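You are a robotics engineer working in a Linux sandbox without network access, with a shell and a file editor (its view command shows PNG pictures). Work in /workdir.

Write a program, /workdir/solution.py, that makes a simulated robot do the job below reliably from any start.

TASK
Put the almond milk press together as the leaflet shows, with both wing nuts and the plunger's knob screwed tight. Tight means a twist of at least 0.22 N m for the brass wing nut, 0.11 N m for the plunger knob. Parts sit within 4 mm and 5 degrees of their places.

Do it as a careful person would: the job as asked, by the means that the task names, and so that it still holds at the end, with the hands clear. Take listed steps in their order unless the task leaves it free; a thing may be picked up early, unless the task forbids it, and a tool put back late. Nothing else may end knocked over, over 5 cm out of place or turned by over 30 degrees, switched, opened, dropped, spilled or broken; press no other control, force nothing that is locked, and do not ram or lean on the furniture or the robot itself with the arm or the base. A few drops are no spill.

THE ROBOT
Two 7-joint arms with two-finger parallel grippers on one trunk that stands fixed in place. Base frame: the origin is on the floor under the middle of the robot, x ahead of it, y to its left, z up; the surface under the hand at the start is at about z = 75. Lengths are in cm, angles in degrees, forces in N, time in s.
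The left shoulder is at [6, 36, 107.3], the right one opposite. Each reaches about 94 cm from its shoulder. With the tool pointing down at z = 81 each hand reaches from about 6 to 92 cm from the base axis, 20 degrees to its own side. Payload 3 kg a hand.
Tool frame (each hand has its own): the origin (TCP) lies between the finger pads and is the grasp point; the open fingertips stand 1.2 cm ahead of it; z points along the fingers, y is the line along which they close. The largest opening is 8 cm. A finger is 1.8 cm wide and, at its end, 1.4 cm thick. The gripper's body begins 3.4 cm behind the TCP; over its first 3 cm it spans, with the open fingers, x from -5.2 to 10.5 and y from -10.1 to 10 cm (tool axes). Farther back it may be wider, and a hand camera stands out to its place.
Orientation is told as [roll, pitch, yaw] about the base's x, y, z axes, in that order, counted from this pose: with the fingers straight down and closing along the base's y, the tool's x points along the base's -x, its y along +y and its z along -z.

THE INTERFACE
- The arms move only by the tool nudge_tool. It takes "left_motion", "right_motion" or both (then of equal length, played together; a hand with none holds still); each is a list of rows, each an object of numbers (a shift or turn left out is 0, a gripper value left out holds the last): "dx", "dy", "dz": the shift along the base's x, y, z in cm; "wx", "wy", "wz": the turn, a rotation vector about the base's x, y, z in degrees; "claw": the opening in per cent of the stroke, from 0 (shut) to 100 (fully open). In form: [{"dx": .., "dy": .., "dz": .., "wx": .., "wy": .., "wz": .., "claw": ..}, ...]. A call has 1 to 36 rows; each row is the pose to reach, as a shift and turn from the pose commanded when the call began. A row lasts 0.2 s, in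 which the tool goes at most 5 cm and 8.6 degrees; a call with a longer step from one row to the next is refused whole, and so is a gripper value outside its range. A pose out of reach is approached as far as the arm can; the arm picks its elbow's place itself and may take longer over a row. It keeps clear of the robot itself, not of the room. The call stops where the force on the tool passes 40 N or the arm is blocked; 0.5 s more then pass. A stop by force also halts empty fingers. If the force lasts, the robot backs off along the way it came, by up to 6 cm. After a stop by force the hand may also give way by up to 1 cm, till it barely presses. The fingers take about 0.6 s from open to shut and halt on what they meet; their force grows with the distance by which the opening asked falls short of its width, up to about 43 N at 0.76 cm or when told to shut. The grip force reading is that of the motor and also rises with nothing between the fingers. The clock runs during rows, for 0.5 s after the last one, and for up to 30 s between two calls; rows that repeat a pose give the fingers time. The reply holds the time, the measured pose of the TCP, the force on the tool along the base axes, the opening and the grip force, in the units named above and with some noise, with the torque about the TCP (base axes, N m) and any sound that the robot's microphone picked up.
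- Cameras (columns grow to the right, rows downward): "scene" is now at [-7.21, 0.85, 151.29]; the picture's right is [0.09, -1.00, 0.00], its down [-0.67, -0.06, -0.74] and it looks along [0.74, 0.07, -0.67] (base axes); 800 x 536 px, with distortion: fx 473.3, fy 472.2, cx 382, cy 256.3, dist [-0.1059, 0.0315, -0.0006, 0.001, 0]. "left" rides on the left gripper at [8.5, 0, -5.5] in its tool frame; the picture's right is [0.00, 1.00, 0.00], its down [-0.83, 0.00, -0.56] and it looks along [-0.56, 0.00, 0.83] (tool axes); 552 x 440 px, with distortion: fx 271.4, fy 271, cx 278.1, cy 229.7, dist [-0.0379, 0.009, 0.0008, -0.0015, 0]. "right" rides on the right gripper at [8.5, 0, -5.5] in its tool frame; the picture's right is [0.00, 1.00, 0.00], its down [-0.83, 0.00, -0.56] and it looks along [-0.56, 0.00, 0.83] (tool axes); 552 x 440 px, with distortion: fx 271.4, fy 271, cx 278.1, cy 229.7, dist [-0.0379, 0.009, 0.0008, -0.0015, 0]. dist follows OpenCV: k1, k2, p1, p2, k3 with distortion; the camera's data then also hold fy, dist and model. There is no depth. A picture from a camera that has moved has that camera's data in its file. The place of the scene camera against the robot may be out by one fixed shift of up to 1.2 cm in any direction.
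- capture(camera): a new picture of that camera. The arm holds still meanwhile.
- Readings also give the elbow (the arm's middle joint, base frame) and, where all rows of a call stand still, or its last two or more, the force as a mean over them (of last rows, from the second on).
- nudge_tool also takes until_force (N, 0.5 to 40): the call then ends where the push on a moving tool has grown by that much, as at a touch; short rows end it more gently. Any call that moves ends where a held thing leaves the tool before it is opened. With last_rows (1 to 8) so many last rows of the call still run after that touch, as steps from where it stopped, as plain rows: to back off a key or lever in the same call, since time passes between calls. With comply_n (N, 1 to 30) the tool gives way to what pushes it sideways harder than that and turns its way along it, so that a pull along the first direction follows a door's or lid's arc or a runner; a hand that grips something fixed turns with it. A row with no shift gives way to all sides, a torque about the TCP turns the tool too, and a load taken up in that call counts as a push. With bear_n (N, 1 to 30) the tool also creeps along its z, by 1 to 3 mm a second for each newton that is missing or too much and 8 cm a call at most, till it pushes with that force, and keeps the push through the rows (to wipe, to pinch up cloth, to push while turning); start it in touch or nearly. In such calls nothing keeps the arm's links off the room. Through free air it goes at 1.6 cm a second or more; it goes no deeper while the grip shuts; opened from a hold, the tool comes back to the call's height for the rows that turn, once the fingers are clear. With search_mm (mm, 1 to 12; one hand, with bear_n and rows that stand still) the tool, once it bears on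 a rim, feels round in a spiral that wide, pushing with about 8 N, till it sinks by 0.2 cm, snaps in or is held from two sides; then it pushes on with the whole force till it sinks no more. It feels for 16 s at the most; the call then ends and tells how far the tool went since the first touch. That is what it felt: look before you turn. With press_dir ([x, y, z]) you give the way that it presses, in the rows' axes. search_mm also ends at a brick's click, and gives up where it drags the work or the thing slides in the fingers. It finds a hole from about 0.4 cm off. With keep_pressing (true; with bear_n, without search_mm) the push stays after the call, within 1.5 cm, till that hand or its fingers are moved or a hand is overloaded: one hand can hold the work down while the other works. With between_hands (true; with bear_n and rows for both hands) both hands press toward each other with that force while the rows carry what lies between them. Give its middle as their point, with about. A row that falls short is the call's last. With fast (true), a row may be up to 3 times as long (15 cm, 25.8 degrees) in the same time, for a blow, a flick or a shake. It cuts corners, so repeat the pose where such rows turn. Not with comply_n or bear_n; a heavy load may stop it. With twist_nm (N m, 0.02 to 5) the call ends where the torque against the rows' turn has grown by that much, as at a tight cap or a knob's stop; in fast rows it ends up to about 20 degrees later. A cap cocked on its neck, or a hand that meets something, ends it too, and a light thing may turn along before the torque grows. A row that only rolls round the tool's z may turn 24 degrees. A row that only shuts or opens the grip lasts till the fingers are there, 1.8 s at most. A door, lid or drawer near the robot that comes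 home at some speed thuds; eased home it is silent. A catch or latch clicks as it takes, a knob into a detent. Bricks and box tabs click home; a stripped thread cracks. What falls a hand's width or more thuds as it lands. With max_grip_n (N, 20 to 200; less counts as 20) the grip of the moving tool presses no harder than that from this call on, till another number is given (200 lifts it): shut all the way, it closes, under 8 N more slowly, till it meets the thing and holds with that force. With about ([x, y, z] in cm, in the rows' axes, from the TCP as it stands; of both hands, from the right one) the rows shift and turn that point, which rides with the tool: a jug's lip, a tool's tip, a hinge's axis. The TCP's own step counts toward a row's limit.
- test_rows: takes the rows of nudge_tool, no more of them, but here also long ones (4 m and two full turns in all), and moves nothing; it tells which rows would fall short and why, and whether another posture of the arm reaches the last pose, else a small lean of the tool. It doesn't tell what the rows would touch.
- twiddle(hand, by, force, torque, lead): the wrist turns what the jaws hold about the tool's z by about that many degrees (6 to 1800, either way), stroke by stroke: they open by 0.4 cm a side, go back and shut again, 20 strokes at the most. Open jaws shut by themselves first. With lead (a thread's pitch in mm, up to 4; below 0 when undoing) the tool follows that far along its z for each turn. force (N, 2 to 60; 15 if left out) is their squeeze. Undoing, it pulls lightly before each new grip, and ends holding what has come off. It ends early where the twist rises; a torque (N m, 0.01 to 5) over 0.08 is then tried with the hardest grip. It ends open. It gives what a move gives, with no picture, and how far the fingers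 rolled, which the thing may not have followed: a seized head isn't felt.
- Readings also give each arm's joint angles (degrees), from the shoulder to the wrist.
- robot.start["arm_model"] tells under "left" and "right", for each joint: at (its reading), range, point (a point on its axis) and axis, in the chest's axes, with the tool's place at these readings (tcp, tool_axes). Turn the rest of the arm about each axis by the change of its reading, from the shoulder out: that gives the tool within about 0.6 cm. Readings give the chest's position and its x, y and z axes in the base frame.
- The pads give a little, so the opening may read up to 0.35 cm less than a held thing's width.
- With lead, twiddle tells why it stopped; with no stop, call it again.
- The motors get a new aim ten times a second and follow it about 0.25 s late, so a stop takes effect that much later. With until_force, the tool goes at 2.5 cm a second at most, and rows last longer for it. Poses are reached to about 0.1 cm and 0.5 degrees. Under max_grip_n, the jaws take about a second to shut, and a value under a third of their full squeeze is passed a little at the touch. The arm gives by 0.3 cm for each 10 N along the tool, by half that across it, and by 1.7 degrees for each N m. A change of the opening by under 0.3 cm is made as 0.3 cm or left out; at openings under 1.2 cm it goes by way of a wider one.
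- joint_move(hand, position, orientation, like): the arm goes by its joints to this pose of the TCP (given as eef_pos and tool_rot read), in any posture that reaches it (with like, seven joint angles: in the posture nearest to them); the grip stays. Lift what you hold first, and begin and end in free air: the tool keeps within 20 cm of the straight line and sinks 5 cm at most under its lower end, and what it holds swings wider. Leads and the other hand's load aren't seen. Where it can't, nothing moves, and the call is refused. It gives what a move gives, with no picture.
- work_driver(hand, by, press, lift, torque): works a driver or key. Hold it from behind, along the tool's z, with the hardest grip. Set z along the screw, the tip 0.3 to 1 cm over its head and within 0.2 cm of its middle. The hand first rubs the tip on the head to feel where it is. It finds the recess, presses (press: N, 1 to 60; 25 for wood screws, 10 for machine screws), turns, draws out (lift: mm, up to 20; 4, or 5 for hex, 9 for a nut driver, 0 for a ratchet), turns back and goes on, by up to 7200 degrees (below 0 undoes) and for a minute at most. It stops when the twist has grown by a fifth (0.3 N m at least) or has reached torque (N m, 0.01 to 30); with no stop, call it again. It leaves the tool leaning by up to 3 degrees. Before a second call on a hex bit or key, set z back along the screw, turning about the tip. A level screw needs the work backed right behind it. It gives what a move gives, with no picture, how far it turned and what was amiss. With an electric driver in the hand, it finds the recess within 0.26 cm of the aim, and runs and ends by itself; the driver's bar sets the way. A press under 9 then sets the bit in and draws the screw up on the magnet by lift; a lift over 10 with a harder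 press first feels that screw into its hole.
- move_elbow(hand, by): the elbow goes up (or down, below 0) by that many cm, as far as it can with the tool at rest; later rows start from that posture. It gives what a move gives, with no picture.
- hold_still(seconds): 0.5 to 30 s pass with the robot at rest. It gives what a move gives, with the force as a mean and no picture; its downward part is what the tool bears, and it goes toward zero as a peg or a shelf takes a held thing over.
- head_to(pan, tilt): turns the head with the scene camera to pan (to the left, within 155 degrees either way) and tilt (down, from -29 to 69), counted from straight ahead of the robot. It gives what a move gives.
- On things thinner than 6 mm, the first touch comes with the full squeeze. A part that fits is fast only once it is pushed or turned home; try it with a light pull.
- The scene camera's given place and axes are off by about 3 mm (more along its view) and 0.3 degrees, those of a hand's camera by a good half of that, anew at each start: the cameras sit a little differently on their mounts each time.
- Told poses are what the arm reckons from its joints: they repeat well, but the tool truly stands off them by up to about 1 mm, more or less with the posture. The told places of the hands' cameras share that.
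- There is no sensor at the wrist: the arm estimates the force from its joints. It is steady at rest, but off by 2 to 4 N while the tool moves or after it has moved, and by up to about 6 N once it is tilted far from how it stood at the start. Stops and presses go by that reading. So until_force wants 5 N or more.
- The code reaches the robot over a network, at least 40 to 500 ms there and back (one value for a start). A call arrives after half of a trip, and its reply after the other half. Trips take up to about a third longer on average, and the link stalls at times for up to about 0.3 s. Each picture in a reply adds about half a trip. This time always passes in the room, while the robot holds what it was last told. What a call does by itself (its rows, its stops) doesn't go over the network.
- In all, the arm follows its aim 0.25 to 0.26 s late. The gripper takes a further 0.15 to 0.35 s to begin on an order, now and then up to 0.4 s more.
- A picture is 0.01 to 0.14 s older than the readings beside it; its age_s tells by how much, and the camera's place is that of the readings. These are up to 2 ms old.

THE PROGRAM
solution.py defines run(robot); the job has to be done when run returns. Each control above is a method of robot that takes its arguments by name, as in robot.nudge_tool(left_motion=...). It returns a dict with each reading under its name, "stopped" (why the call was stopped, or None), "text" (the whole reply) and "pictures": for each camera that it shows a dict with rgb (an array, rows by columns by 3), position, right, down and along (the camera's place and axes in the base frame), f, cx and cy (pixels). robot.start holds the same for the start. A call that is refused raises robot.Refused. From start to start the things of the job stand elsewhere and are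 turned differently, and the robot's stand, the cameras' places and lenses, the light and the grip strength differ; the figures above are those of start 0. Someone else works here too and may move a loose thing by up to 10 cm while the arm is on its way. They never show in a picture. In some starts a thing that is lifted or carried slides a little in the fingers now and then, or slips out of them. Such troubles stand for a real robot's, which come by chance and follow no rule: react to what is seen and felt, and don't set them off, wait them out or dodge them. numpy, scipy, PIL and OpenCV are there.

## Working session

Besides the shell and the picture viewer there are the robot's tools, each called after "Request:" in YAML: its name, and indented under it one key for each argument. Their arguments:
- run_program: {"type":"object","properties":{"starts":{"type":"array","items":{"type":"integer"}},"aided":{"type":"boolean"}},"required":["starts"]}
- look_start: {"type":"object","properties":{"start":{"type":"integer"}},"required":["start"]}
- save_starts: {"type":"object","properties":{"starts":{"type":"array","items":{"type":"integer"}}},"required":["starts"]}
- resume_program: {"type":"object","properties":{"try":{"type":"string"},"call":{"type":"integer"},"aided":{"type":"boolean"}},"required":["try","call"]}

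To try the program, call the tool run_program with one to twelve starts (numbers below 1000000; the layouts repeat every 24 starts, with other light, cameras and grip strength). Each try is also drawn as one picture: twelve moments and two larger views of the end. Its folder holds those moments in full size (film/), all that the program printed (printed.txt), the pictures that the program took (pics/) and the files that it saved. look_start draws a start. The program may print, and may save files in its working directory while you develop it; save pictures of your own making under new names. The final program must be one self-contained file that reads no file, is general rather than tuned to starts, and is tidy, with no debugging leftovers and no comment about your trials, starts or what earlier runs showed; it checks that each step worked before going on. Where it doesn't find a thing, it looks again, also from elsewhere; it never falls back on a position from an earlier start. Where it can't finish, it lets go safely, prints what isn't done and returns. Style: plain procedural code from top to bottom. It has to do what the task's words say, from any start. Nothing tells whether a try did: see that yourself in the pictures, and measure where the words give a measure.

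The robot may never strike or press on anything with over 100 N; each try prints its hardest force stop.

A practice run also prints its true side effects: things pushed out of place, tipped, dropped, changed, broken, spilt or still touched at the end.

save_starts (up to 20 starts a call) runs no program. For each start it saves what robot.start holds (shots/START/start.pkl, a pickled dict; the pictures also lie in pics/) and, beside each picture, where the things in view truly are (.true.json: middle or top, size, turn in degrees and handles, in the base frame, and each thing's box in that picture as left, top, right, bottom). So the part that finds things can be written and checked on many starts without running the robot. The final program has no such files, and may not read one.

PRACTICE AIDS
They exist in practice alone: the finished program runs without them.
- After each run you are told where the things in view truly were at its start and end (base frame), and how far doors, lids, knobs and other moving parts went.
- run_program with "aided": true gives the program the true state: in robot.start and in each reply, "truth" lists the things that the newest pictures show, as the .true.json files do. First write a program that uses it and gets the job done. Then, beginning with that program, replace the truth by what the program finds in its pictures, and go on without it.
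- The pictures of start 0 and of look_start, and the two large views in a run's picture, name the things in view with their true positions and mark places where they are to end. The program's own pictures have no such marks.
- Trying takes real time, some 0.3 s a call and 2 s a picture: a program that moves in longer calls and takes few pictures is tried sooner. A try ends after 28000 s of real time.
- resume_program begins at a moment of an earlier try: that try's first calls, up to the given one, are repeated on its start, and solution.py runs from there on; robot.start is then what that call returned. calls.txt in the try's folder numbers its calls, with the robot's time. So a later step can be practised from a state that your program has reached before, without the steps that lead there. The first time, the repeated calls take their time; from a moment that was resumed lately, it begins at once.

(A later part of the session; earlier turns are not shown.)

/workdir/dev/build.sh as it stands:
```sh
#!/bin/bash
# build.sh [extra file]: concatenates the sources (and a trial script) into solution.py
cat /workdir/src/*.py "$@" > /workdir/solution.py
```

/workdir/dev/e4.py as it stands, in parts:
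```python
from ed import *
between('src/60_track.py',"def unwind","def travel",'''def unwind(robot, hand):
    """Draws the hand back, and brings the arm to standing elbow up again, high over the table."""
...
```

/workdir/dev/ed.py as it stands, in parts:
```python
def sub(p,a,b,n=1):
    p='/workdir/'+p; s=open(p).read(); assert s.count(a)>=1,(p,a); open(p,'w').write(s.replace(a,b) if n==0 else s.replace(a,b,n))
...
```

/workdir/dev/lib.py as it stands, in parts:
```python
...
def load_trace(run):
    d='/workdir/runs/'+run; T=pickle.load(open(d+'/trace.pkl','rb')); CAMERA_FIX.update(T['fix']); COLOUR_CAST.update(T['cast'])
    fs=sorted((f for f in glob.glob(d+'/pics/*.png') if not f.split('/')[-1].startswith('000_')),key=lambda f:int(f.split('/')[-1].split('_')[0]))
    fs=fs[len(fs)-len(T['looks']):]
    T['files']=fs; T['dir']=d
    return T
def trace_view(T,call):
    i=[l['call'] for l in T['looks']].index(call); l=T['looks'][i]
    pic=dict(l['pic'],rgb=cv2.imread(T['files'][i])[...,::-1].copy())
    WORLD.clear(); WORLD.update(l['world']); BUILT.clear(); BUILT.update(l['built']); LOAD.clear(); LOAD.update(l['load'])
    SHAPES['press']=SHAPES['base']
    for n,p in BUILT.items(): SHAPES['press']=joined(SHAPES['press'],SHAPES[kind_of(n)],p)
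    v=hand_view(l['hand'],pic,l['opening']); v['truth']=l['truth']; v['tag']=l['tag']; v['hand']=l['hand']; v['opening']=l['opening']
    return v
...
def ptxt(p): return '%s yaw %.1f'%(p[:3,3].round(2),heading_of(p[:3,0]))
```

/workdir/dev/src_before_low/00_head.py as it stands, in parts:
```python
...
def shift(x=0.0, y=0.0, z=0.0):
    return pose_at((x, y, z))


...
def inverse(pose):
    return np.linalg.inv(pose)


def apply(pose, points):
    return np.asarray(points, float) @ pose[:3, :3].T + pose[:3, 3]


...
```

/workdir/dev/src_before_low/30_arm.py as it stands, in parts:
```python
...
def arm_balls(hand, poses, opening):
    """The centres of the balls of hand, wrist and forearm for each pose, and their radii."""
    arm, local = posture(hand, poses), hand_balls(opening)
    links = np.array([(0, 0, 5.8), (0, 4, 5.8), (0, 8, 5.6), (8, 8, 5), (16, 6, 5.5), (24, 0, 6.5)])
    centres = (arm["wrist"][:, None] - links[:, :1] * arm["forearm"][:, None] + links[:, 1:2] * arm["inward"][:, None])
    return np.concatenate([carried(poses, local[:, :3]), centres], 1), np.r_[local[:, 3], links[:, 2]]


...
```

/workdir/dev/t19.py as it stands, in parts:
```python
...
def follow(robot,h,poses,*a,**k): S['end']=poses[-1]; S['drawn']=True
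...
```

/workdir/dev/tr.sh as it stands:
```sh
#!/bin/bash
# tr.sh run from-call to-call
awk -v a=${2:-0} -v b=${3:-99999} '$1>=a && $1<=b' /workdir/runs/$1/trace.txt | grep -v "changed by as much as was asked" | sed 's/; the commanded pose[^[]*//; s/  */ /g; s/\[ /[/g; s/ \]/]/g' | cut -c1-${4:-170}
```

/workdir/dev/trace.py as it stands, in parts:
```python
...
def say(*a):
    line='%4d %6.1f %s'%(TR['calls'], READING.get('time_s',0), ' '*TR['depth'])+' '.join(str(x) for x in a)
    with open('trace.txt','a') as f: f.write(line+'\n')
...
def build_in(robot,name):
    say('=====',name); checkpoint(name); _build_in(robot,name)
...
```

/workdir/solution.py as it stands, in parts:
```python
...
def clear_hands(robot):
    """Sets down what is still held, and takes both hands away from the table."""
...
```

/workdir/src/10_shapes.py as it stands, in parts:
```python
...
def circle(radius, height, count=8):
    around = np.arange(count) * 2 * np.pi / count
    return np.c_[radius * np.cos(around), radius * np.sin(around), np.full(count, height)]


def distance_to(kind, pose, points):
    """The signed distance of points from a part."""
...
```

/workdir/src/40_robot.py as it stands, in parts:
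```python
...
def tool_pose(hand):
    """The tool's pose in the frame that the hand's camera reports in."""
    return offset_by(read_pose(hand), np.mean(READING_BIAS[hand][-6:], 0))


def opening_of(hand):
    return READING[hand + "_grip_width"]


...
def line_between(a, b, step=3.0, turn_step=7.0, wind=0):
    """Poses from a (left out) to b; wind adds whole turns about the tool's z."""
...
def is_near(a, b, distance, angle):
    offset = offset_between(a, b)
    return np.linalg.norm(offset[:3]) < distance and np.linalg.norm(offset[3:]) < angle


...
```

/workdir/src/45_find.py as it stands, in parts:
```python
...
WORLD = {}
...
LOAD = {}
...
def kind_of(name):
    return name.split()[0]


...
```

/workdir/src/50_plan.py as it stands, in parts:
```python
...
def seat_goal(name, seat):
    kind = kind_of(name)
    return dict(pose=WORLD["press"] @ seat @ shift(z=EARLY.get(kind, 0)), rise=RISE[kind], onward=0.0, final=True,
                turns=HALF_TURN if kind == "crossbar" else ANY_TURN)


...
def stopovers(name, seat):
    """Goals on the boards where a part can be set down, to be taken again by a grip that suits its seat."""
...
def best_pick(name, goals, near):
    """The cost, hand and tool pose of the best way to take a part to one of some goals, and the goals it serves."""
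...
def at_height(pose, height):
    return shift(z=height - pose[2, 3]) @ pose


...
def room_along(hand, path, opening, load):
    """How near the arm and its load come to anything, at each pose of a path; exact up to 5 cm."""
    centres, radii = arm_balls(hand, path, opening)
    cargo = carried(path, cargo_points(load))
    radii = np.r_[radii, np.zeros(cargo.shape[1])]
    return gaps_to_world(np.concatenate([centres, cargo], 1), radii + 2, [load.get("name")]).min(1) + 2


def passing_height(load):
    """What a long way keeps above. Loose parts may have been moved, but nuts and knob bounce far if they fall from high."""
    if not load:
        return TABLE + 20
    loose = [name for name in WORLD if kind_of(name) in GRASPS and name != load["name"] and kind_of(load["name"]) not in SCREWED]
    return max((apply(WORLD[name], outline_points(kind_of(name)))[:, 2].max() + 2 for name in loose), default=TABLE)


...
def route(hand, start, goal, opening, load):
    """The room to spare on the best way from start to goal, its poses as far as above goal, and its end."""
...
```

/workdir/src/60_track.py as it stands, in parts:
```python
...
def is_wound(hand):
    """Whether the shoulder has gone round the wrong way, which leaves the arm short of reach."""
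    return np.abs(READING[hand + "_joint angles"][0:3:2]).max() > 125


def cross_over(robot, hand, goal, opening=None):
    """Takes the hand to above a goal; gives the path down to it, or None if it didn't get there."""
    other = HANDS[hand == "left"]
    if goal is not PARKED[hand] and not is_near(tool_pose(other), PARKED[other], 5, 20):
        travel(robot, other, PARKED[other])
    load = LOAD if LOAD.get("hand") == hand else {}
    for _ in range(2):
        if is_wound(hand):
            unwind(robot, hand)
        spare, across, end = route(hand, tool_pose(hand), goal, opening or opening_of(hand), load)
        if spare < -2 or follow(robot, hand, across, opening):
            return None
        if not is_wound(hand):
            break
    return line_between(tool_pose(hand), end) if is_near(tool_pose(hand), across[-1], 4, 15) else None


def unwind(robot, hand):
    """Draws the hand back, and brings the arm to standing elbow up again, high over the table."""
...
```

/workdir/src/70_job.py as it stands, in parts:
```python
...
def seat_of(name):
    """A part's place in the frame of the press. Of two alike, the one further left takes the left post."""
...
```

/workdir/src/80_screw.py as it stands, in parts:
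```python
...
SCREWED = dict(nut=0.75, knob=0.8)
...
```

View /workdir/pics/a.png

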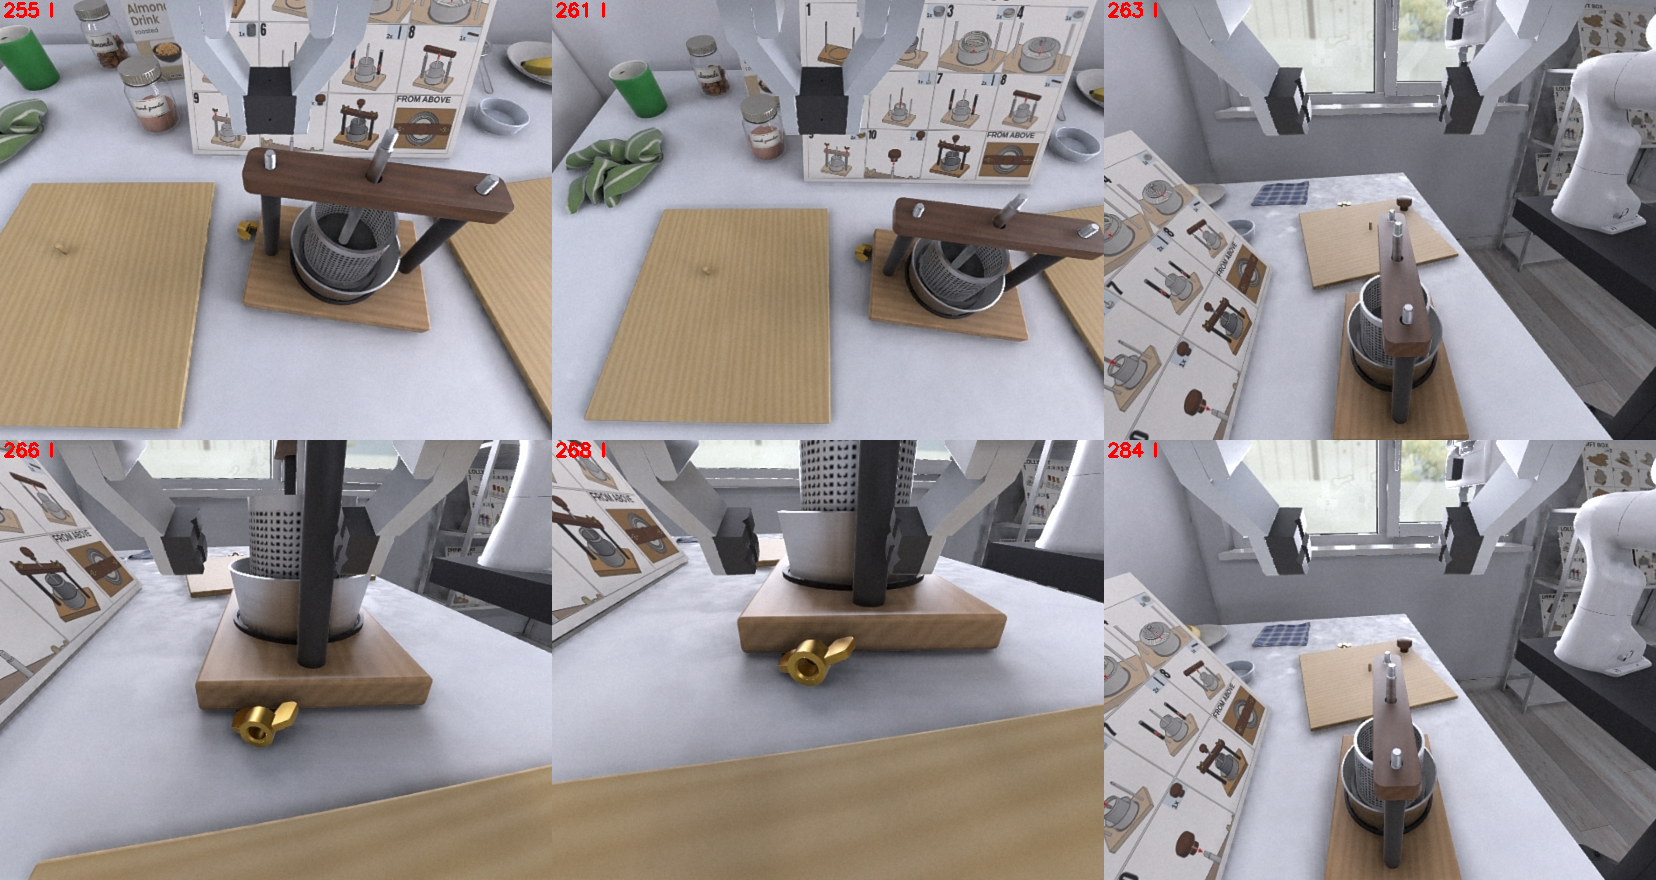

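```bash
cd /workdir/dev; cat > t18.py <<'E'
from lib import *
T=load_trace('044_start134')
for call in (263,284):
    v=trace_view(T,call)
    tool=v['tool']; print(call,ptxt(tool),tool[:3,:3].round(2))
    print('press',ptxt(WORLD['press']),'leaflet',ptxt(WORLD['leaflet']))
    for z in (92,90,88,86,84.8,83,81,79,77):
        p=at_height(tool,z)[None]
        c,r=arm_balls('left',p,5.0)
        out=[]
        for n in ('press','leaflet','board 1'):
            d=distance_to(kind_of(n),WORLD[n],c[0])-r
            i=d.argmin(); out.append('%s %.2f at %s'%(n,d[i],apply(inverse(p[0]),c[0,i]).round(1)))
        print(z,' | '.join(out))
E
python3 t18.py; sed -n 1,188p ../src/10_shapes.py | grep -n -i -A6 "leaflet" | head -60
```

```text
263 [ 70.1    6.23 107.98] yaw 79.7 [[ 0.16  0.98 -0.09]
 [ 0.87 -0.18 -0.46]
 [-0.47 -0.01 -0.88]]
press [65.64 -5.41 75.  ] yaw 81.0 leaflet [83.26 -5.95 75.  ] yaw 0.5
92 press 1.28 at [-0.6 -2.8  0.9] | leaflet 12.92 at [ 1.1  9.3 -4.3] | board 1 15.24 at [ 0.6 -3.6  0.9]
90 press 1.36 at [-0.6 -2.8  0.9] | leaflet 11.83 at [ 1.1  9.3 -4.3] | board 1 13.31 at [ 0.6 -3.6  0.9]
88 press 2.28 at [-0.6 -2.8 -0.3] | leaflet 10.74 at [ 1.1  9.3 -4.3] | board 1 11.39 at [ 0.6 -3.6  0.9]
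86 press 0.69 at [-4.8 -1.3 -5. ] | leaflet 9.65 at [ 1.1  9.3 -4.3] | board 1 9.46 at [ 9.1  0.  -6.4]
84.8 press 0.08 at [-4.8 -1.3 -5. ] | leaflet 8.99 at [ 1.1  9.3 -4.3] | board 1 8.26 at [ 9.1  0.  -6.4]
83 press 0.20 at [-4.8 -1.3 -5. ] | leaflet 8.01 at [ 1.1  9.3 -4.3] | board 1 6.46 at [ 9.1 -0.  -6.4]
81 press 1.20 at [-4.8 -1.3 -6.3] | leaflet 6.93 at [ 1.1  9.3 -4.3] | board 1 4.46 at [ 9.1  0.  -6.4]
79 press 1.44 at [-4.8 -1.3 -5. ] | leaflet 5.84 at [ 1.1  9.3 -4.3] | board 1 2.46 at [ 9.1  0.  -6.4]
77 press 0.90 at [-0.6  3.6  0.9] | leaflet 4.75 at [ 1.1  9.3 -4.3] | board 1 0.46 at [ 9.1  0.  -6.4]
284 [ 69.     6.09 108.01] yaw 80.5 [[ 0.15  0.99 -0.08]
 [ 0.87 -0.16 -0.46]
 [-0.47  0.   -0.88]]
press [65.64 -5.41 75.  ] yaw 81.0 leaflet [83.26 -5.95 75.  ] yaw 0.5
92 press 0.96 at [-0.6 -2.8  0.9] | leaflet 13.90 at [ 1.1  9.3 -4.3] | board 1 15.27 at [ 0.6 -3.6  0.9]
90 press 1.07 at [-0.6 -2.8  0.9] | leaflet 12.81 at [ 1.1  9.3 -4.3] | board 1 13.34 at [ 0.6 -3.6  0.9]
88 press 1.95 at [-4.8 -1.3 -5. ] | leaflet 11.72 at [ 1.1  9.3 -4.3] | board 1 11.42 at [ 9.1  0.  -6.4]
86 press 0.57 at [-4.8 -1.3 -4.9] | leaflet 10.63 at [ 1.1  9.3 -4.3] | board 1 9.42 at [ 9.1  0.  -6.4]
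84.8 press -0.26 at [-4.8 -1.3 -5. ] | leaflet 9.98 at [ 1.1  9.3 -4.3] | board 1 8.22 at [ 9.1  0.  -6.4]
83 press -0.05 at [-4.8 -1.3 -5. ] | leaflet 9.00 at [ 1.1  9.3 -4.3] | board 1 6.42 at [ 9.1  0.  -6.4]
81 press 0.82 at [-4.8 -1.3 -5. ] | leaflet 7.91 at [ 1.1  9.3 -4.3] | board 1 4.42 at [ 9.1  0.  -6.4]
79 press 0.82 at [-4.8 -1.3 -5. ] | leaflet 6.82 at [ 1.1  9.3 -4.3] | board 1 2.42 at [ 9.1  0.  -6.4]
77 press 0.66 at [-0.6  2.8  0.9] | leaflet 5.73 at [ 1.1  9.3 -4.3] | board 1 0.42 at [ 9.1  0.  -6.4]
181:    leaflet=shape([slab(rectangle(30.4, 41.4), 0.3, 1.5, PAGE_FRAME), UNDER_PAGE],
182-                  [drawn_line(a, b, PAGE_FRAME) for a, b in PANEL_LINES]),
183-)
184-
185-# The range of each colour in log red/green, log green/blue and log brightness against the picture's.
186-COLOURS = dict(beech=((0.21, 0.28), (0.24, 0.42), (-0.8, 0.2)), bamboo=((0.13, 0.195), (0.24, 0.44), (-0.9, 0.3)),
187-               walnut=((0.24, 0.42), (0.1, 0.28), (-1.8, -0.55)), brass=((0.08, 0.55), (0.55, 9), (-2, 1)),
```

```bash
cd /workdir/dev; cat > t18.py <<'E'
from lib import *
import lib
T=load_trace('044_start134')
for call in (263,284):
  for sw in ((0, 1.2, 3, 5.5, 9, 13, 17),(0,1.2,3,4.5,6,7.5,9,10.5,12,13.5,15,17)):
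    v=trace_view(T,call); lib.SWEEP=sw
    t=time.time()
    seat=seat_of('nut 1'); goals=[seat_goal('nut 1',seat)]+stopovers('nut 1',seat)
    cost,hand,tool,served=best_pick('nut 1',goals,{})
    print(call,len(sw),cost,hand,None if tool is None else (tool[:3,3].round(2),tool[:3,2].round(2),tool[:3,1].round(2)),len(served),round(time.time()-t,1))
E
python3 t18.py; grep -n "SWEEP" ../src/*.py
```

```text
263 7 20.170014314254225 left (array([70.05,  6.16, 77.04]), array([-0.08, -0.46, -0.88]), array([ 0.98, -0.18, -0.  ])) 48 10.4
263 12 inf None None 49 15.5
284 7 15.486972838898692 left (array([68.95,  6.08, 76.97]), array([-0.07, -0.46, -0.88]), array([ 0.99, -0.16,  0.  ])) 48 10.2
284 12 inf None None 49 14.4
../src/50_plan.py:5:SWEEP = (0, 1.2, 3, 5.5, 9, 13, 17)
../src/50_plan.py:37:    for height in SWEEP:
../src/70_job.py:97:        room = room_along(hand, np.array(way + [shift(z=height) @ way[-1] for height in SWEEP]), opening_of(hand), LOAD)
```

```bash
cd /workdir; dev/tr.sh 044_start146 425 490 180
```

```text
 428 721.2 roll -9 Mz 0.14 g 0.7 w 2.13 Fz 0.7 z 93.39
 444 740.9 roll -9 Mz 0.14 g 0.5 w 2.10 Fz 0.9 z 93.41
 453 754.0 roll -14 Mz 0.40 g 19.7 w 1.65 Fz -0.5 z 93.38
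 454 755.0 roll -2 Mz 0.06 g 0.1 w 2.06 Fz 0.0 z 93.40
 455 755.9 roll -2 Mz 0.15 g 0.1 w 2.06 Fz 0.1 z 93.35
 456 756.9 roll -2 Mz 0.18 g 0.1 w 2.06 Fz -0.4 z 93.36
 457 757.8 roll -2 Mz 0.34 g 2.9 w 2.13 Fz -0.7 z 93.36
 459 761.4 ! left {} stopped in row 2 (left hand): the held thing left the tool[] F [-1.3, -0.1, -0.8] z 93.42
 459 761.4 roll -2 STOP Mz 0.27 g 0.1 w 2.06 Fz 0.8 z 93.38
 460 762.3 roll -2 Mz 0.20 g 0.1 w 2.06 Fz -0.9 z 93.41
 461 763.3 roll -2 Mz 0.25 g 0.1 w 2.06 Fz -0.5 z 93.41
 462 764.2 roll -2 Mz 0.34 g 2.4 w 2.13 Fz 0.4 z 93.41
 464 767.8 ! left {} stopped in row 2 (left hand): the held thing left the tool[] F [-0.4, -0.5, 0.0] z 93.47
 464 767.8 roll -2 STOP Mz 0.09 g 0.0 w 2.13 Fz -0.9 z 93.41
 464 767.8 pull_nut_tight -> False
 465 768.9 ! left {'twist_nm': 0.45} stopped in row 2 (left hand): the torque grew by the amount asked[] F [-2.5, -3.0, -0.4] z 93.48
 465 768.9 roll -14 STOP Mz 0.13 g 6.9 w 2.03 Fz -0.4 z 93.42
 466 769.8 roll -2 Mz 0.35 g 8.8 w 2.06 Fz -0.3 z 93.42
 467 770.8 roll -2 Mz 0.56 g 10.6 w 2.10 Fz -0.5 z 93.41
 468 772.3 roll -2 Mz 0.24 g 0.0 w 2.10 Fz -0.8 z 93.42
 469 773.2 roll -2 Mz 0.20 g 0.1 w 2.10 Fz -2.4 z 93.43
 470 774.2 roll -2 Mz 0.18 g 0.2 w 2.13 Fz -0.6 z 93.44
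 471 775.1 roll -2 Mz 0.22 g 0.7 w 2.13 Fz 0.1 z 93.43
 472 776.1 roll -2 Mz 0.27 g 0.2 w 2.13 Fz -0.5 z 93.43
 473 777.5 roll -2 Mz 0.45 g 18.6 w 1.61 Fz -1.2 z 93.42
 474 778.5 roll -2 Mz 0.14 g 0.1 w 2.10 Fz 0.1 z 93.47
 475 779.5 roll -2 Mz 0.17 g 0.1 w 2.10 Fz 0.0 z 93.46
 476 780.4 roll -2 Mz 0.19 g 1.0 w 2.10 Fz 0.0 z 93.48
 477 781.4 roll -2 Mz 0.27 g 1.9 w 2.13 Fz 1.4 z 93.48
 478 782.9 roll -2 Mz 0.61 g 15.7 w 2.06 Fz 0.2 z 93.45
 479 783.9 roll -2 Mz 0.78 g 14.8 w 2.06 Fz 1.4 z 93.47
 479 783.9 pull_nut_tight -> True
 485 789.9 find press s0.52 [65.4 1.9 85.4] t0
 485 789.9 notice_changes ['press']
 485 789.9 locate_press True s0.53 press@[65.4 1.9 84.1] t0 e[-0.01 0.28 0.06] T0 yaw 59.1
 485 789.9 measure_on_press True s0.63 nut 2@[69.4 8.6 92.7] t1 e[-0.04 0.18 0.07] T0 z 91.64
 485 789.9 screw_on -> True
 485 789.9 ===== knob
 485 789.9 best_pick knob cost 0.7 right [51.9 -30.3 77.9] slant 6 span 40 swing 1 bend 24 roll 3 goals 1
```

```bash
cd /workdir/dev; cat ed.py; grep -n "^def circle" -A6 ../src/10_shapes.py; grep -n "^def lattice" -A4 ../src/*.py; cp -r ../src src_044; cat > e1.py <<'E'
from ed import *
sub('50_plan.py','''def passing_height(load):''','''def skirting(hand, start, end, opening, load):
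    """The way straight up or down from start to end, bowed sideways if it would graze an overhang."""
    straight = np.array(line_between(start, end, 1.2))
    bulge = np.clip(np.minimum(np.arange(len(straight)) + 1, np.arange(len(straight))[::-1]) / 2, 0, 1)
    room = room_along(hand, straight, opening, load).min()
    if room < 0.6:
        ways = [np.array([shift(*side * part) for part in bulge]) @ straight for side in circle(1.5, 0, 8)]
        rooms = [room_along(hand, way, opening, load).min() for way in ways]
        if max(rooms) > room + 0.3:
            return list(ways[np.argmax(rooms)])
    return line_between(start, end)


def passing_height(load):''')
E
python3 e1.py; cat > t18.py <<'E'
from lib import *
T=load_trace('044_start134')
for call in (263,284):
    v=trace_view(T,call); tool=v['tool']; end=at_height(tool,81)
    t=time.time(); w=np.array(skirting('left',tool,end,5.0,{})); print(len(w),time.time()-t)
    print((w[:,:3,3]-tool[:3,3])[[0,1,5,-3,-2,-1]].round(1)); print(room_along('left',w,5.0,{}).round(1))
E
python3 t18.py
```

```text
def sub(p,a,b,n=1):
    p='/workdir/'+p; s=open(p).read(); assert s.count(a)>=1,(p,a); open(p,'w').write(s.replace(a,b) if n==0 else s.replace(a,b,n))
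def between(p,a,b,new):
    p='/workdir/'+p; s=open(p).read(); i=s.index(a); j=s.index(b,i) if b else len(s); open(p,'w').write(s[:i]+new+s[j:])
113:def circle(radius, height, count=8):
114-    around = np.arange(count) * 2 * np.pi / count
115-    return np.c_[radius * np.cos(around), radius * np.sin(around), np.full(count, height)]
116-
117-
118-def distance_to(kind, pose, points):
119-    """The signed distance of points from a part."""
../src/10_shapes.py:109:def lattice(xs, ys, zs):
../src/10_shapes.py-110-    return np.array(list(itertools.product(xs, ys, zs)), float)
../src/10_shapes.py-111-
../src/10_shapes.py-112-
../src/10_shapes.py-113-def circle(radius, height, count=8):Traceback (most recent call last):
  File "/workdir/dev/e1.py", line 2, in <module>
    sub('50_plan.py','''def passing_height(load):''','''def skirting(hand, start, end, opening, load):
    ~~~^^^^^^^^^^^^^^^^^^^^^^^^^^^^^^^^^^^^^^^^^^^^^^^^^^^^^^^^^^^^^^^^^^^^^^^^^^^^^^^^^^^^^^^^^^^^^^^
        """The way straight up or down from start to end, bowed sideways if it would graze an overhang."""
        ^^^^^^^^^^^^^^^^^^^^^^^^^^^^^^^^^^^^^^^^^^^^^^^^^^^^^^^^^^^^^^^^^^^^^^^^^^^^^^^^^^^^^^^^^^^^^^^^^^
    ...<10 lines>...
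    
    
    def passing_height(load):''')
    ^^^^^^^^^^^^^^^^^^^^^^^^^^^^^
  File "/workdir/dev/ed.py", line 2, in sub
    p='/workdir/'+p; s=open(p).read(); assert s.count(a)>=1,(p,a); open(p,'w').write(s.replace(a,b) if n==0 else s.replace(a,b,n))
                       ~~~~^^^
FileNotFoundError: [Errno 2] No such file or directory: '/workdir/50_plan.py'
Traceback (most recent call last):
  File "/workdir/dev/t18.py", line 5, in <module>
    t=time.time(); w=np.array(skirting('left',tool,end,5.0,{})); print(len(w),time.time()-t)
                              ^^^^^^^^
NameError: name 'skirting' is not defined
```

```bash
cd /workdir/dev; cat > e1.py <<'E'
from ed import *
sub('src/50_plan.py','''def passing_height(load):''','''def skirting(hand, start, way, opening, load):
    """A way straight up or down from start, bowed sideways if the hand would graze an overhang."""
    if not way or (load and kind_of(load["name"]) not in SCREWED):
        return way
    straight = np.array(line_between(start, way[-1], 1.2))
    room = room_along(hand, straight, opening, load).min()
    if room > 0.6:
        return way
    bulge = np.minimum(np.minimum(np.arange(len(straight)) + 1, np.arange(len(straight))[::-1]) / 2, 1)
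    bows = [np.array([shift(*side * part) for part in bulge]) @ straight for side in circle(1.5, 0)]
    rooms = [room_along(hand, bow, opening, load).min() for bow in bows]
    return list(bows[np.argmax(rooms)]) if max(rooms) > room + 0.3 else way


def passing_height(load):''')
sub('src/60_track.py','''    load = LOAD if LOAD.get("hand") == hand else {}
    for _ in range(2):
        if is_wound(hand):
            unwind(robot, hand)
        spare, across, end = route(hand, tool_pose(hand), goal, opening or opening_of(hand), load)
        if spare < -2 or follow(robot, hand, across, opening):
            return None
        if not is_wound(hand):
            break
    return line_between(tool_pose(hand), end) if is_near(tool_pose(hand), across[-1], 4, 15) else None
''','''    load, width = LOAD if LOAD.get("hand") == hand else {}, opening or opening_of(hand)
    for _ in range(2):
        if is_wound(hand):
            unwind(robot, hand)
        start = tool_pose(hand)
        spare, across, end = route(hand, start, goal, width, load)
        if spare < -2:
            return None
        up = list(itertools.takewhile(lambda pose: is_near(at_height(pose, start[2, 3]), start, 0.1, 0.5), across))
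        if follow(robot, hand, skirting(hand, start, up, width, load) + across[len(up):], opening):
            return None
        if not is_wound(hand):
            break
    if not is_near(tool_pose(hand), across[-1], 4, 15):
        return None
    return skirting(hand, tool_pose(hand), line_between(tool_pose(hand), end), width, load)
''')
E
python3 e1.py; cat > t18.py <<'E'
from lib import *
T=load_trace('044_start134')
for call in (263,284):
    v=trace_view(T,call); tool=v['tool']; end=at_height(tool,81)
    t=time.time(); w=np.array(skirting('left',tool,line_between(tool,end),5.0,{})); print(len(w),time.time()-t)
    print((w[:,:3,3]-tool[:3,3])[[0,1,5,-3,-2,-1]].round(1)); print(room_along('left',w,5.0,{}).round(1))
E
python3 t18.py; cat trace.py | head -90
```

```text
23 0.07033824920654297
[[  0.5   0.5  -1.2]
 [  1.1   1.1  -2.3]
 [  1.1   1.1  -7. ]
 [  1.1   1.1 -24.6]
 [  0.5   0.5 -25.8]
 [  0.    0.  -27. ]]
[14.5 14.  14.  13.9  9.3  8.2  7.2  6.1  5.3  4.7  3.8  3.   2.6  2.5  2.5  2.8  3.2  2.3  1.7  1.5  1.5  1.3  1.2]
23 0.07378435134887695
[[  0.5   0.5  -1.2]
 [  1.1   1.1  -2.3]
 [  1.1   1.1  -7. ]
 [  1.1   1.1 -24.7]
 [  0.5   0.5 -25.8]
 [  0.    0.  -27. ]]
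[15.7 15.2 15.1 13.9 12.8  8.   7.   6.   5.   4.5  3.6  2.7  2.2  2.1  2.1  2.5  2.9  1.9  1.2  1.   1.   1.   0.8]


# ================================================================ practice tracing (not part of the final program)
import pickle, time, traceback
np.set_printoptions(suppress=True, precision=2, linewidth=200)
TR = dict(calls=0, truth=[], looks=[], states=[], depth=0, out=[])
TRUE = {'press base':'press','milk bowl':'bowl','white sieve stand':'stand','sieve disc':'disc','perforated cylinder':'cylinder','plunger':'plunger','walnut crossbar':'crossbar','black spacer sleeve':'sleeve','plunger knob':'knob','brass wing nut':'nut'}
def say(*a):
    line='%4d %6.1f %s'%(TR['calls'], READING.get('time_s',0), ' '*TR['depth'])+' '.join(str(x) for x in a)
    with open('trace.txt','a') as f: f.write(line+'\n')
def err(name):
    if name not in WORLD: return ''
    k=kind_of(name); c=apply(WORLD[name],SHAPES['base' if k=='press' else k]['middle'])
    ts=[t for t in TR['truth'] if TRUE.get(t['name'])==k]
    s='%s@%s t%.0f'%(name,c.round(1),tilt_of(WORLD[name]))
    if ts:
        t=min(ts,key=lambda t:np.linalg.norm(c-t['centre'])); s+=' e%s T%d'%((c-t['centre']).round(2),t['tilt'])
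    return s
_command=command
def command(robot,name,**a):
    r=_command(robot,name,**a); TR['calls']+=1+('left the tool' in (r['stopped'] or ''))
    h=a.get('hand') or ('left' if 'left_motion' in a else 'right')
    q=np.array(r[h+'_joint angles']); w=max(abs(q[0]),abs(q[2]))>90
    if w!=TR.get(h,False) or name=='joint_move': say('  ! joints',name,h,q,r[h+'_elbow'])
    TR[h]=w
    if 'out of reach' in r['text']: say('  short',[l[:200] for l in r['text'].split('\n') if 'out of reach' in l][0].replace('out of reach, approached as far as the arm can','')[-110:])
    sounds=[l for l in r['text'].split('\n') if any(w in l for w in ('sound','heard','thud','crack','click'))]
    if (r['stopped'] and ('until_force' not in a or 'grown' not in r['stopped'])) or sounds or 'search_mm' in a:
        say('  !',h,{k:v for k,v in a.items() if 'motion' not in k},(r['stopped'] or '')[:150],sounds,'F',r[h+'_ft_force'],'z',r[h+'_eef_pos'][2])
    return r
def look(robot,hand):
    r=robot.capture(camera=hand); TR['calls']+=1; picture=r['pictures'][hand]
    view=hand_view(hand,picture,opening_of(hand)); READING_BIAS[hand].append(offset_between(read_pose(hand),view['tool']))
    TR['truth']=r.get('truth') or []
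    TR['looks'].append(dict(call=TR['calls'],hand=hand,pic={k:v for k,v in picture.items() if k!='rgb'},opening=opening_of(hand),truth=TR['truth'],world=dict(WORLD),built=dict(BUILT),load=dict(LOAD),tag=traceback.extract_stack(limit=2)[0].name))
    return view
def traced(name,show):
    f=globals()[name]
    def g(*a,**k):
        TR['depth']+=1
        try: r=f(*a,**k)
        finally: TR['depth']-=1
        s=show(r,*a,**k)
        if s is not None: say(name,s)
        return r
    globals()[name]=g
def tool_text(h,T): 
    p=posture(h,T[None]); return '%s %s slant %.0f span %.0f swing %.0f bend %.0f roll %.0f'%(h,T[:3,3].round(1),180-tilt_of(T),p['span'][0],p['swing'][0],p['bend'][0],p['roll'][0])
def keep(r,*a,**k): TR['score']=r[1]
_best_of=best_of
def best_of(results):
    r=_best_of(results); TR['score']=r[1]; return r
traced('fit_among',keep); traced('fit_at_rest',keep)
sc=lambda: 's%.2f'%TR.get('score',0)
traced('find',lambda r,n,v,area,fallen=False: '%s s%.2f %s t%s'%(n,r[1],middle_of(n,r[0]).round(1),round(tilt_of(r[0]))) if r[0] is not None else n+' none')
traced('locate',lambda r,n,v: '%s %s %s'%(r,sc(),err(n)))
traced('locate_press',lambda r,v: '%s %s %s yaw %.1f'%(r,sc(),err('press'),heading_of(WORLD['press'][:3,0])))
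traced('measure_load',lambda r,v: '%s %s w%.2f %s grip %s'%(r,sc(),opening_of(LOAD['hand']),err(LOAD['name']),np.r_[apply(LOAD['grip'],SHAPES[kind_of(LOAD['name'])]['middle']),LOAD['grip'][:3,2]].round(2)))
traced('measure_rod',lambda r,v: LOAD['rod'].round(2))
traced('notice_changes',lambda r,*a: r or None)
traced('best_pick',lambda r,n,g,near: '%s cost %.1f %s goals %d'%(n,r[0],tool_text(r[1],r[2]) if r[1] else '-',len(r[3])))
traced('best_goal',lambda r,g: 'final %s %s'%(r[0]['final'],tool_text(LOAD['hand'],r[1])) if r[0] else 'none')
traced('route',lambda r,h,*a: 'spare %.1f'%r[0] if r[0]<0 else None)
traced('cross_over',lambda r,robot,h,goal,*a: 'FAILED at %s for %s'%(tool_text(h,tool_pose(h)),tool_text(h,goal)) if r is None else None)
traced('move_exactly',lambda r,robot,h,T: None if r else 'FAILED %s'%offset_between(tool_pose(h),T))
traced('feel_down',lambda r,robot,h,d,*a: 'of %.2f short %.2f F%s %s'%(d,r,READING[h+'_ft_force'],'stop' if READING['stopped'] else '') if READING['stopped'] or d>5 else None)
traced('check_seated',lambda r,robot,h,n,seat: '%s %s %s off %s'%(r,sc(),err(n),(inverse(WORLD['press']@seat)@WORLD[n])[:3,3].round(2)))
traced('measure_on_press',lambda r,robot,h,n,seat: '%s %s %s z %.2f'%(r,sc(),err(n),WORLD[n][2,3]))
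traced('set_jaws',lambda r,robot,h,o,**k: '%.1f w %.2f z %.2f Fz %.1f Mz %.2f'%(o,r,tool_pose(h)[2,3],READING[h+'_ft_force'][2],twist_of(h)) if tool_pose(h)[2,3]>95 and 'knob' not in BUILT else None)
traced('roll',lambda r,robot,h,angle,*a,**k: '%.0f %s Mz %.2f g %.1f w %.2f Fz %.1f z %.2f'%(angle,'STOP' if r else '',twist_of(h),READING[h+'_gripper_force'],opening_of(h),READING[h+'_ft_force'][2],tool_pose(h)[2,3]) if angle<0 and (angle!=-14 or r or wings_resist(h)) else None)
traced('lift',lambda r,robot,h: '%s %s'%(r,tool_pose(h)[:3,3].round(1)) if LOAD and np.linalg.norm((tool_pose(h)@LOAD['grip']-WORLD[LOAD['name']])[:2,3])>0.8 else None)
for n in ('take','hover','line_up','insert','set_aside','put_down','level_nut','search','pull_nut_tight','screw_on','make_room','unwind'):
    traced(n,lambda r,*a,n=n: ('-> %s'%(r if n!='take' else r is not None)) if n not in('take','hover','line_up') or not r else None)
_build_in=build_in
def dump(): pickle.dump(dict(looks=TR['looks'],states=TR['states'],fix=CAMERA_FIX,cast=COLOUR_CAST),open('trace.pkl','wb'))
def checkpoint(tag): TR['states'].append(dict(tag=tag,call=TR['calls'],world=dict(WORLD),built=dict(BUILT),bias={h:list(READING_BIAS[h][-6:]) for h in HANDS})); dump()
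def build_in(robot,name):
    say('=====',name); checkpoint(name); _build_in(robot,name)
_screw_on=screw_on
def screw_on(robot,name,seat):
    checkpoint('screw '+name); return _screw_on(robot,name,seat)
_run=run
def run(robot):
    try:
        if 'RESUME' not in globals() or robot.start['time_s']<1: return _run(robot)
        s,fix,cast=pickle.loads(RESUME); READING.update(robot.start); CAMERA_FIX.update(fix); COLOUR_CAST.update(cast); READING_BIAS.update(s['bias']); WORLD.update(s['world']); BUILT.update(s['built']); TR['calls']=s['call']
        SHAPES['press']=SHAPES['base']; WORLD['press'][2,3]=75
        for n,p in BUILT.items(): SHAPES['press']=joined(SHAPES['press'],SHAPES[kind_of(n)],p)
        if 'trial' in globals(): return trial(robot)
        for name in PARTS:
```

```bash
cd /workdir; sed -n 90,120p dev/trace.py; cat dev/one.py; dev/build.sh dev/trace.py dev/one.py; python3 - <<'P'
import pickle
T=pickle.load(open('/workdir/runs/044_start134/trace.pkl','rb'))
s=dict([s for s in T['states'] if s['tag']=='nut 1'][0]); l=[l for l in T['looks'] if l['call']==263][0]
s.update(call=261,world=l['world'],built=l['built'])
open('/workdir/solution.py','a').write('RESUME='+repr(pickle.dumps((s,T['fix'],T['cast'])))+'\n')
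P
```

```text
        for name in PARTS:
            if name not in BUILT: build_in(robot,name)
        clear_hands(robot)
    except Stuck as e:
        say('STUCK',e); clear_hands(robot)
    except Exception:
        say(traceback.format_exc()); raise
    finally: dump()
def trial(robot):
    allg=GRASPS['stand']; _bp=best_pick; state=dict(first=True)
    def bp(name,goals,near):
        if state['first']: GRASPS['stand']=allg[16:]
        try: return _bp(name,goals,near)
        finally: GRASPS['stand']=allg
    globals()['best_pick']=bp
    _sa=set_aside
    def sa(*a):
        state['first']=False; return _sa(*a)
    globals()['set_aside']=sa
    build_in(robot,'stand'); clear_hands(robot)
```

```bash
cd /workdir; cat > dev/one.py <<'E'
def trial(robot):
    _sk=skirting
    def sk(hand,start,way,opening,load):
        r=_sk(hand,start,way,opening,load)
        if r is not way: say('skirting',len(way),len(r),(r[1][:3,3]-start[:3,3]).round(1))
        return r
    globals()['skirting']=sk
    build_in(robot,'nut 1'); clear_hands(robot)
E
dev/build.sh dev/trace.py dev/one.py; python3 - <<'P'
import pickle
T=pickle.load(open('/workdir/runs/044_start134/trace.pkl','rb'))
s=dict([s for s in T['states'] if s['tag']=='nut 1'][0]); l=[l for l in T['looks'] if l['call']==263][0]
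s.update(call=261,world=l['world'],built=l['built'])
open('/workdir/solution.py','a').write('RESUME='+repr(pickle.dumps((s,T['fix'],T['cast'])))+'\n')
P
python3 -c "compile(open('/workdir/solution.py').read(),'s','exec')"
```

```text
(no output)
```

Request:
resume_program:
  try: "044_start134"
  call: 261
  aided: true

```text
start 134: the program ran to its end; ended at 808 s after 88 calls; force stops 0; side effects: none; picture: runs/045_start134/film.png
truly, at the start (base frame, cm): press base middle [65.5, -5.6, 84.0], turned -99.0 degrees; milk bowl middle [76.0, 15.1, 78.2], turned -4.0 degrees; white sieve stand middle [60.2, 12.7, 77.0], turned -14.0 degrees; sieve disc middle [50.5, -25.7, 76.8], turned 174.0 degrees; perforated cylinder middle [67.0, -23.2, 79.7], turned 81.0 degrees; plunger middle [82.2, -38.7, 83.9], turned -57.0 degrees; walnut crossbar middle [69.6, 43.1, 76.3], turned -19.0 degrees; black spacer sleeve middle [66.8, 28.0, 82.4], turned -90.0 degrees; black spacer sleeve middle [63.5, -36.5, 82.4], turned -81.0 degrees; plunger knob middle [53.3, -44.7, 77.8], turned 124.0 degrees; brass wing nut middle [48.5, -1.6, 75.8], turned 73.0 degrees; brass wing nut middle [68.4, -50.8, 75.8], turned -8.0 degrees; drying board middle [63.9, -35.9, 76.5], turned -81.0 degrees; drying board middle [63.8, 24.5, 76.5], turned -90.0 degrees; lid middle [93.5, 22.5, 84.9], turned -75.0 degrees; carob jar middle [93.5, 22.5, 80.1], turned -75.0 degrees
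truly, at the end (base frame, cm): press base middle [65.6, -5.6, 84.0], turned -99.0 degrees; milk bowl middle [65.5, -5.6, 79.4], turned -17.0 degrees; white sieve stand middle [65.6, -5.5, 78.6], turned -129.0 degrees; perforated cylinder middle [65.7, -5.5, 82.7], turned 84.0 degrees; plunger middle [65.7, -5.5, 87.4], turned -98.0 degrees; walnut crossbar middle [65.6, -5.6, 90.8], turned -99.0 degrees; black spacer sleeve middle [66.7, 2.1, 83.6], turned -54.0 degrees; black spacer sleeve middle [64.3, -13.4, 83.6], turned -8.0 degrees; plunger knob middle [53.3, -44.7, 77.8], turned 124.0 degrees; brass wing nut middle [69.0, 5.8, 75.7], turned 96.0 degrees; brass wing nut middle [68.4, -50.8, 75.8], turned -8.0 degrees; drying board middle [63.9, -35.9, 76.5], turned -81.0 degrees
```

```bash
cd /workdir; dev/tr.sh 045_start134 0 9999 190
```

```text
 261 529.4 ===== nut 1
 261 529.4 best_pick nut 1 cost inf - goals 1
 261 529.4 best_pick nut 1 cost 20.2 left [70. 6.2 77.] slant 28 span 62 swing -42 bend 44 roll -111 goals 48
 262 544.8 skirting 9 23 [1.1 1.1 -2.3]
 266 551.6 find nut 1 s0.36 [71. 6.2 75.7] t125
 266 551.6 find nut 1 s0.36 [71. 6.2 75.7] t125
 266 551.6 locate True s0.36 nut 1@[70.4 5.5 75.8] t90 e[0.05 0.24 -0.01] T90
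 266 551.6 best_pick nut 1 cost inf - goals 1
 266 551.6 best_pick nut 1 cost inf - goals 49
 273 564.8 measure_load True s0.34 w2.32 nut 1@[70.4 5.7 79.8] t95 e[0.15 0.37 -0.12] T82 grip [0.13 0.4 1.34 -0.81 -0.27 0.52]
 273 564.8 best_goal final False left [53.7 -29. 79.1] slant 44 span 65 swing 68 bend 24 roll 62
 273 564.8 skirting 6 17 [0. 1.5 2.3]
 275 572.4 ! left {} stopped in row 6 (left hand): the held thing left the tool[] F [-0.5, -1.3, -0.8] z 87.31
 275 572.4 cross_over FAILED at left [70.1 7.7 87.2] slant 28 span 60 swing -38 bend 49 roll -107 for left [53.7 -29. 80.6] slant 44 span 65 swing 68 bend 24 roll 61
 275 572.4 set_aside -> None
 281 582.3 find nut 1 s0.62 [67.6 7. 75.8] t92
 281 582.3 search -> None
 281 582.3 best_pick nut 1 cost inf - goals 1
 281 582.3 best_pick nut 1 cost 16.4 left [67.5 7.7 77.] slant 28 span 61 swing -40 bend 47 roll -120 goals 48
 285 601.9 find nut 1 s0.36 [67.8 7.3 75.8] t93
 285 601.9 find nut 1 s0.68 [67.7 7. 75.7] t90
 285 601.9 locate True s0.68 nut 1@[67.7 7. 75.8] t90 e[0.1 0.34 -0.02] T90
 285 601.9 best_pick nut 1 cost inf - goals 1
 285 601.9 best_pick nut 1 cost 15.5 left [67.9 7.7 77.] slant 28 span 58 swing -55 bend 28 roll -104 goals 48
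 292 618.3 ! left {} stopped in row 5 (left hand): the held thing left the tool[] F [0.5, -0.2, -0.9] z 81.04
 299 630.2 find nut 1 s0.49 [69. 6. 75.7] t123
 299 630.2 search -> None
 299 630.2 best_pick nut 1 cost inf - goals 1
 299 630.2 best_pick nut 1 cost inf - goals 49
 305 650.9 find nut 1 s0.54 [69. 6. 75.7] t123
 305 650.9 find nut 1 s0.54 [69. 6. 75.7] t123
 305 650.9 locate True s0.54 nut 1@[69. 6. 75.7] t123 e[-0.01 0.16 -0.03] T122
 305 650.9 best_pick nut 1 cost inf - goals 1
 305 650.9 best_pick nut 1 cost inf - goals 49
 311 672.8 find nut 1 s0.48 [69. 6. 75.7] t122
 311 672.8 search -> None
 311 672.8 best_pick nut 1 cost inf - goals 1
 311 672.8 best_pick nut 1 cost inf - goals 49
 317 692.9 find nut 1 s0.55 [69. 5.9 75.7] t123
 317 692.9 find nut 1 s0.55 [69. 5.9 75.7] t123
 317 692.9 locate True s0.55 nut 1@[69. 6. 75.7] t123 e[0. 0.16 -0.05] T122
 317 692.9 best_pick nut 1 cost inf - goals 1
 317 692.9 best_pick nut 1 cost inf - goals 49
 323 714.5 find nut 1 s0.46 [69. 5.9 75.7] t123
 323 714.5 search -> None
 323 714.5 best_pick nut 1 cost inf - goals 1
 323 714.5 best_pick nut 1 cost inf - goals 49
 329 735.0 find nut 1 s0.55 [69. 6. 75.7] t123
 329 735.0 find nut 1 s0.55 [69. 6. 75.7] t123
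 329 735.0 locate True s0.55 nut 1@[69. 6. 75.7] t123 e[-0.02 0.16 -0.03] T122
 329 735.0 best_pick nut 1 cost inf - goals 1
 329 735.0 best_pick nut 1 cost inf - goals 49
 335 756.2 find nut 1 s0.50 [69. 6. 75.7] t123
 335 756.2 search -> None
 335 756.2 best_pick nut 1 cost inf - goals 1
 335 756.2 best_pick nut 1 cost inf - goals 49
 341 776.6 find nut 1 s0.54 [69. 5.9 75.7] t123
 341 776.6 find nut 1 s0.54 [69. 5.9 75.7] t123
 341 776.6 locate True s0.54 nut 1@[69. 6. 75.7] t123 e[-0.02 0.15 -0.02] T122
 341 776.6 best_pick nut 1 cost inf - goals 1
 341 776.6 best_pick nut 1 cost inf - goals 49
 347 798.4 find nut 1 s0.48 [69. 5.9 75.7] t123
 347 798.4 search -> None
 347 798.4 STUCK found no way to take the nut 1
```

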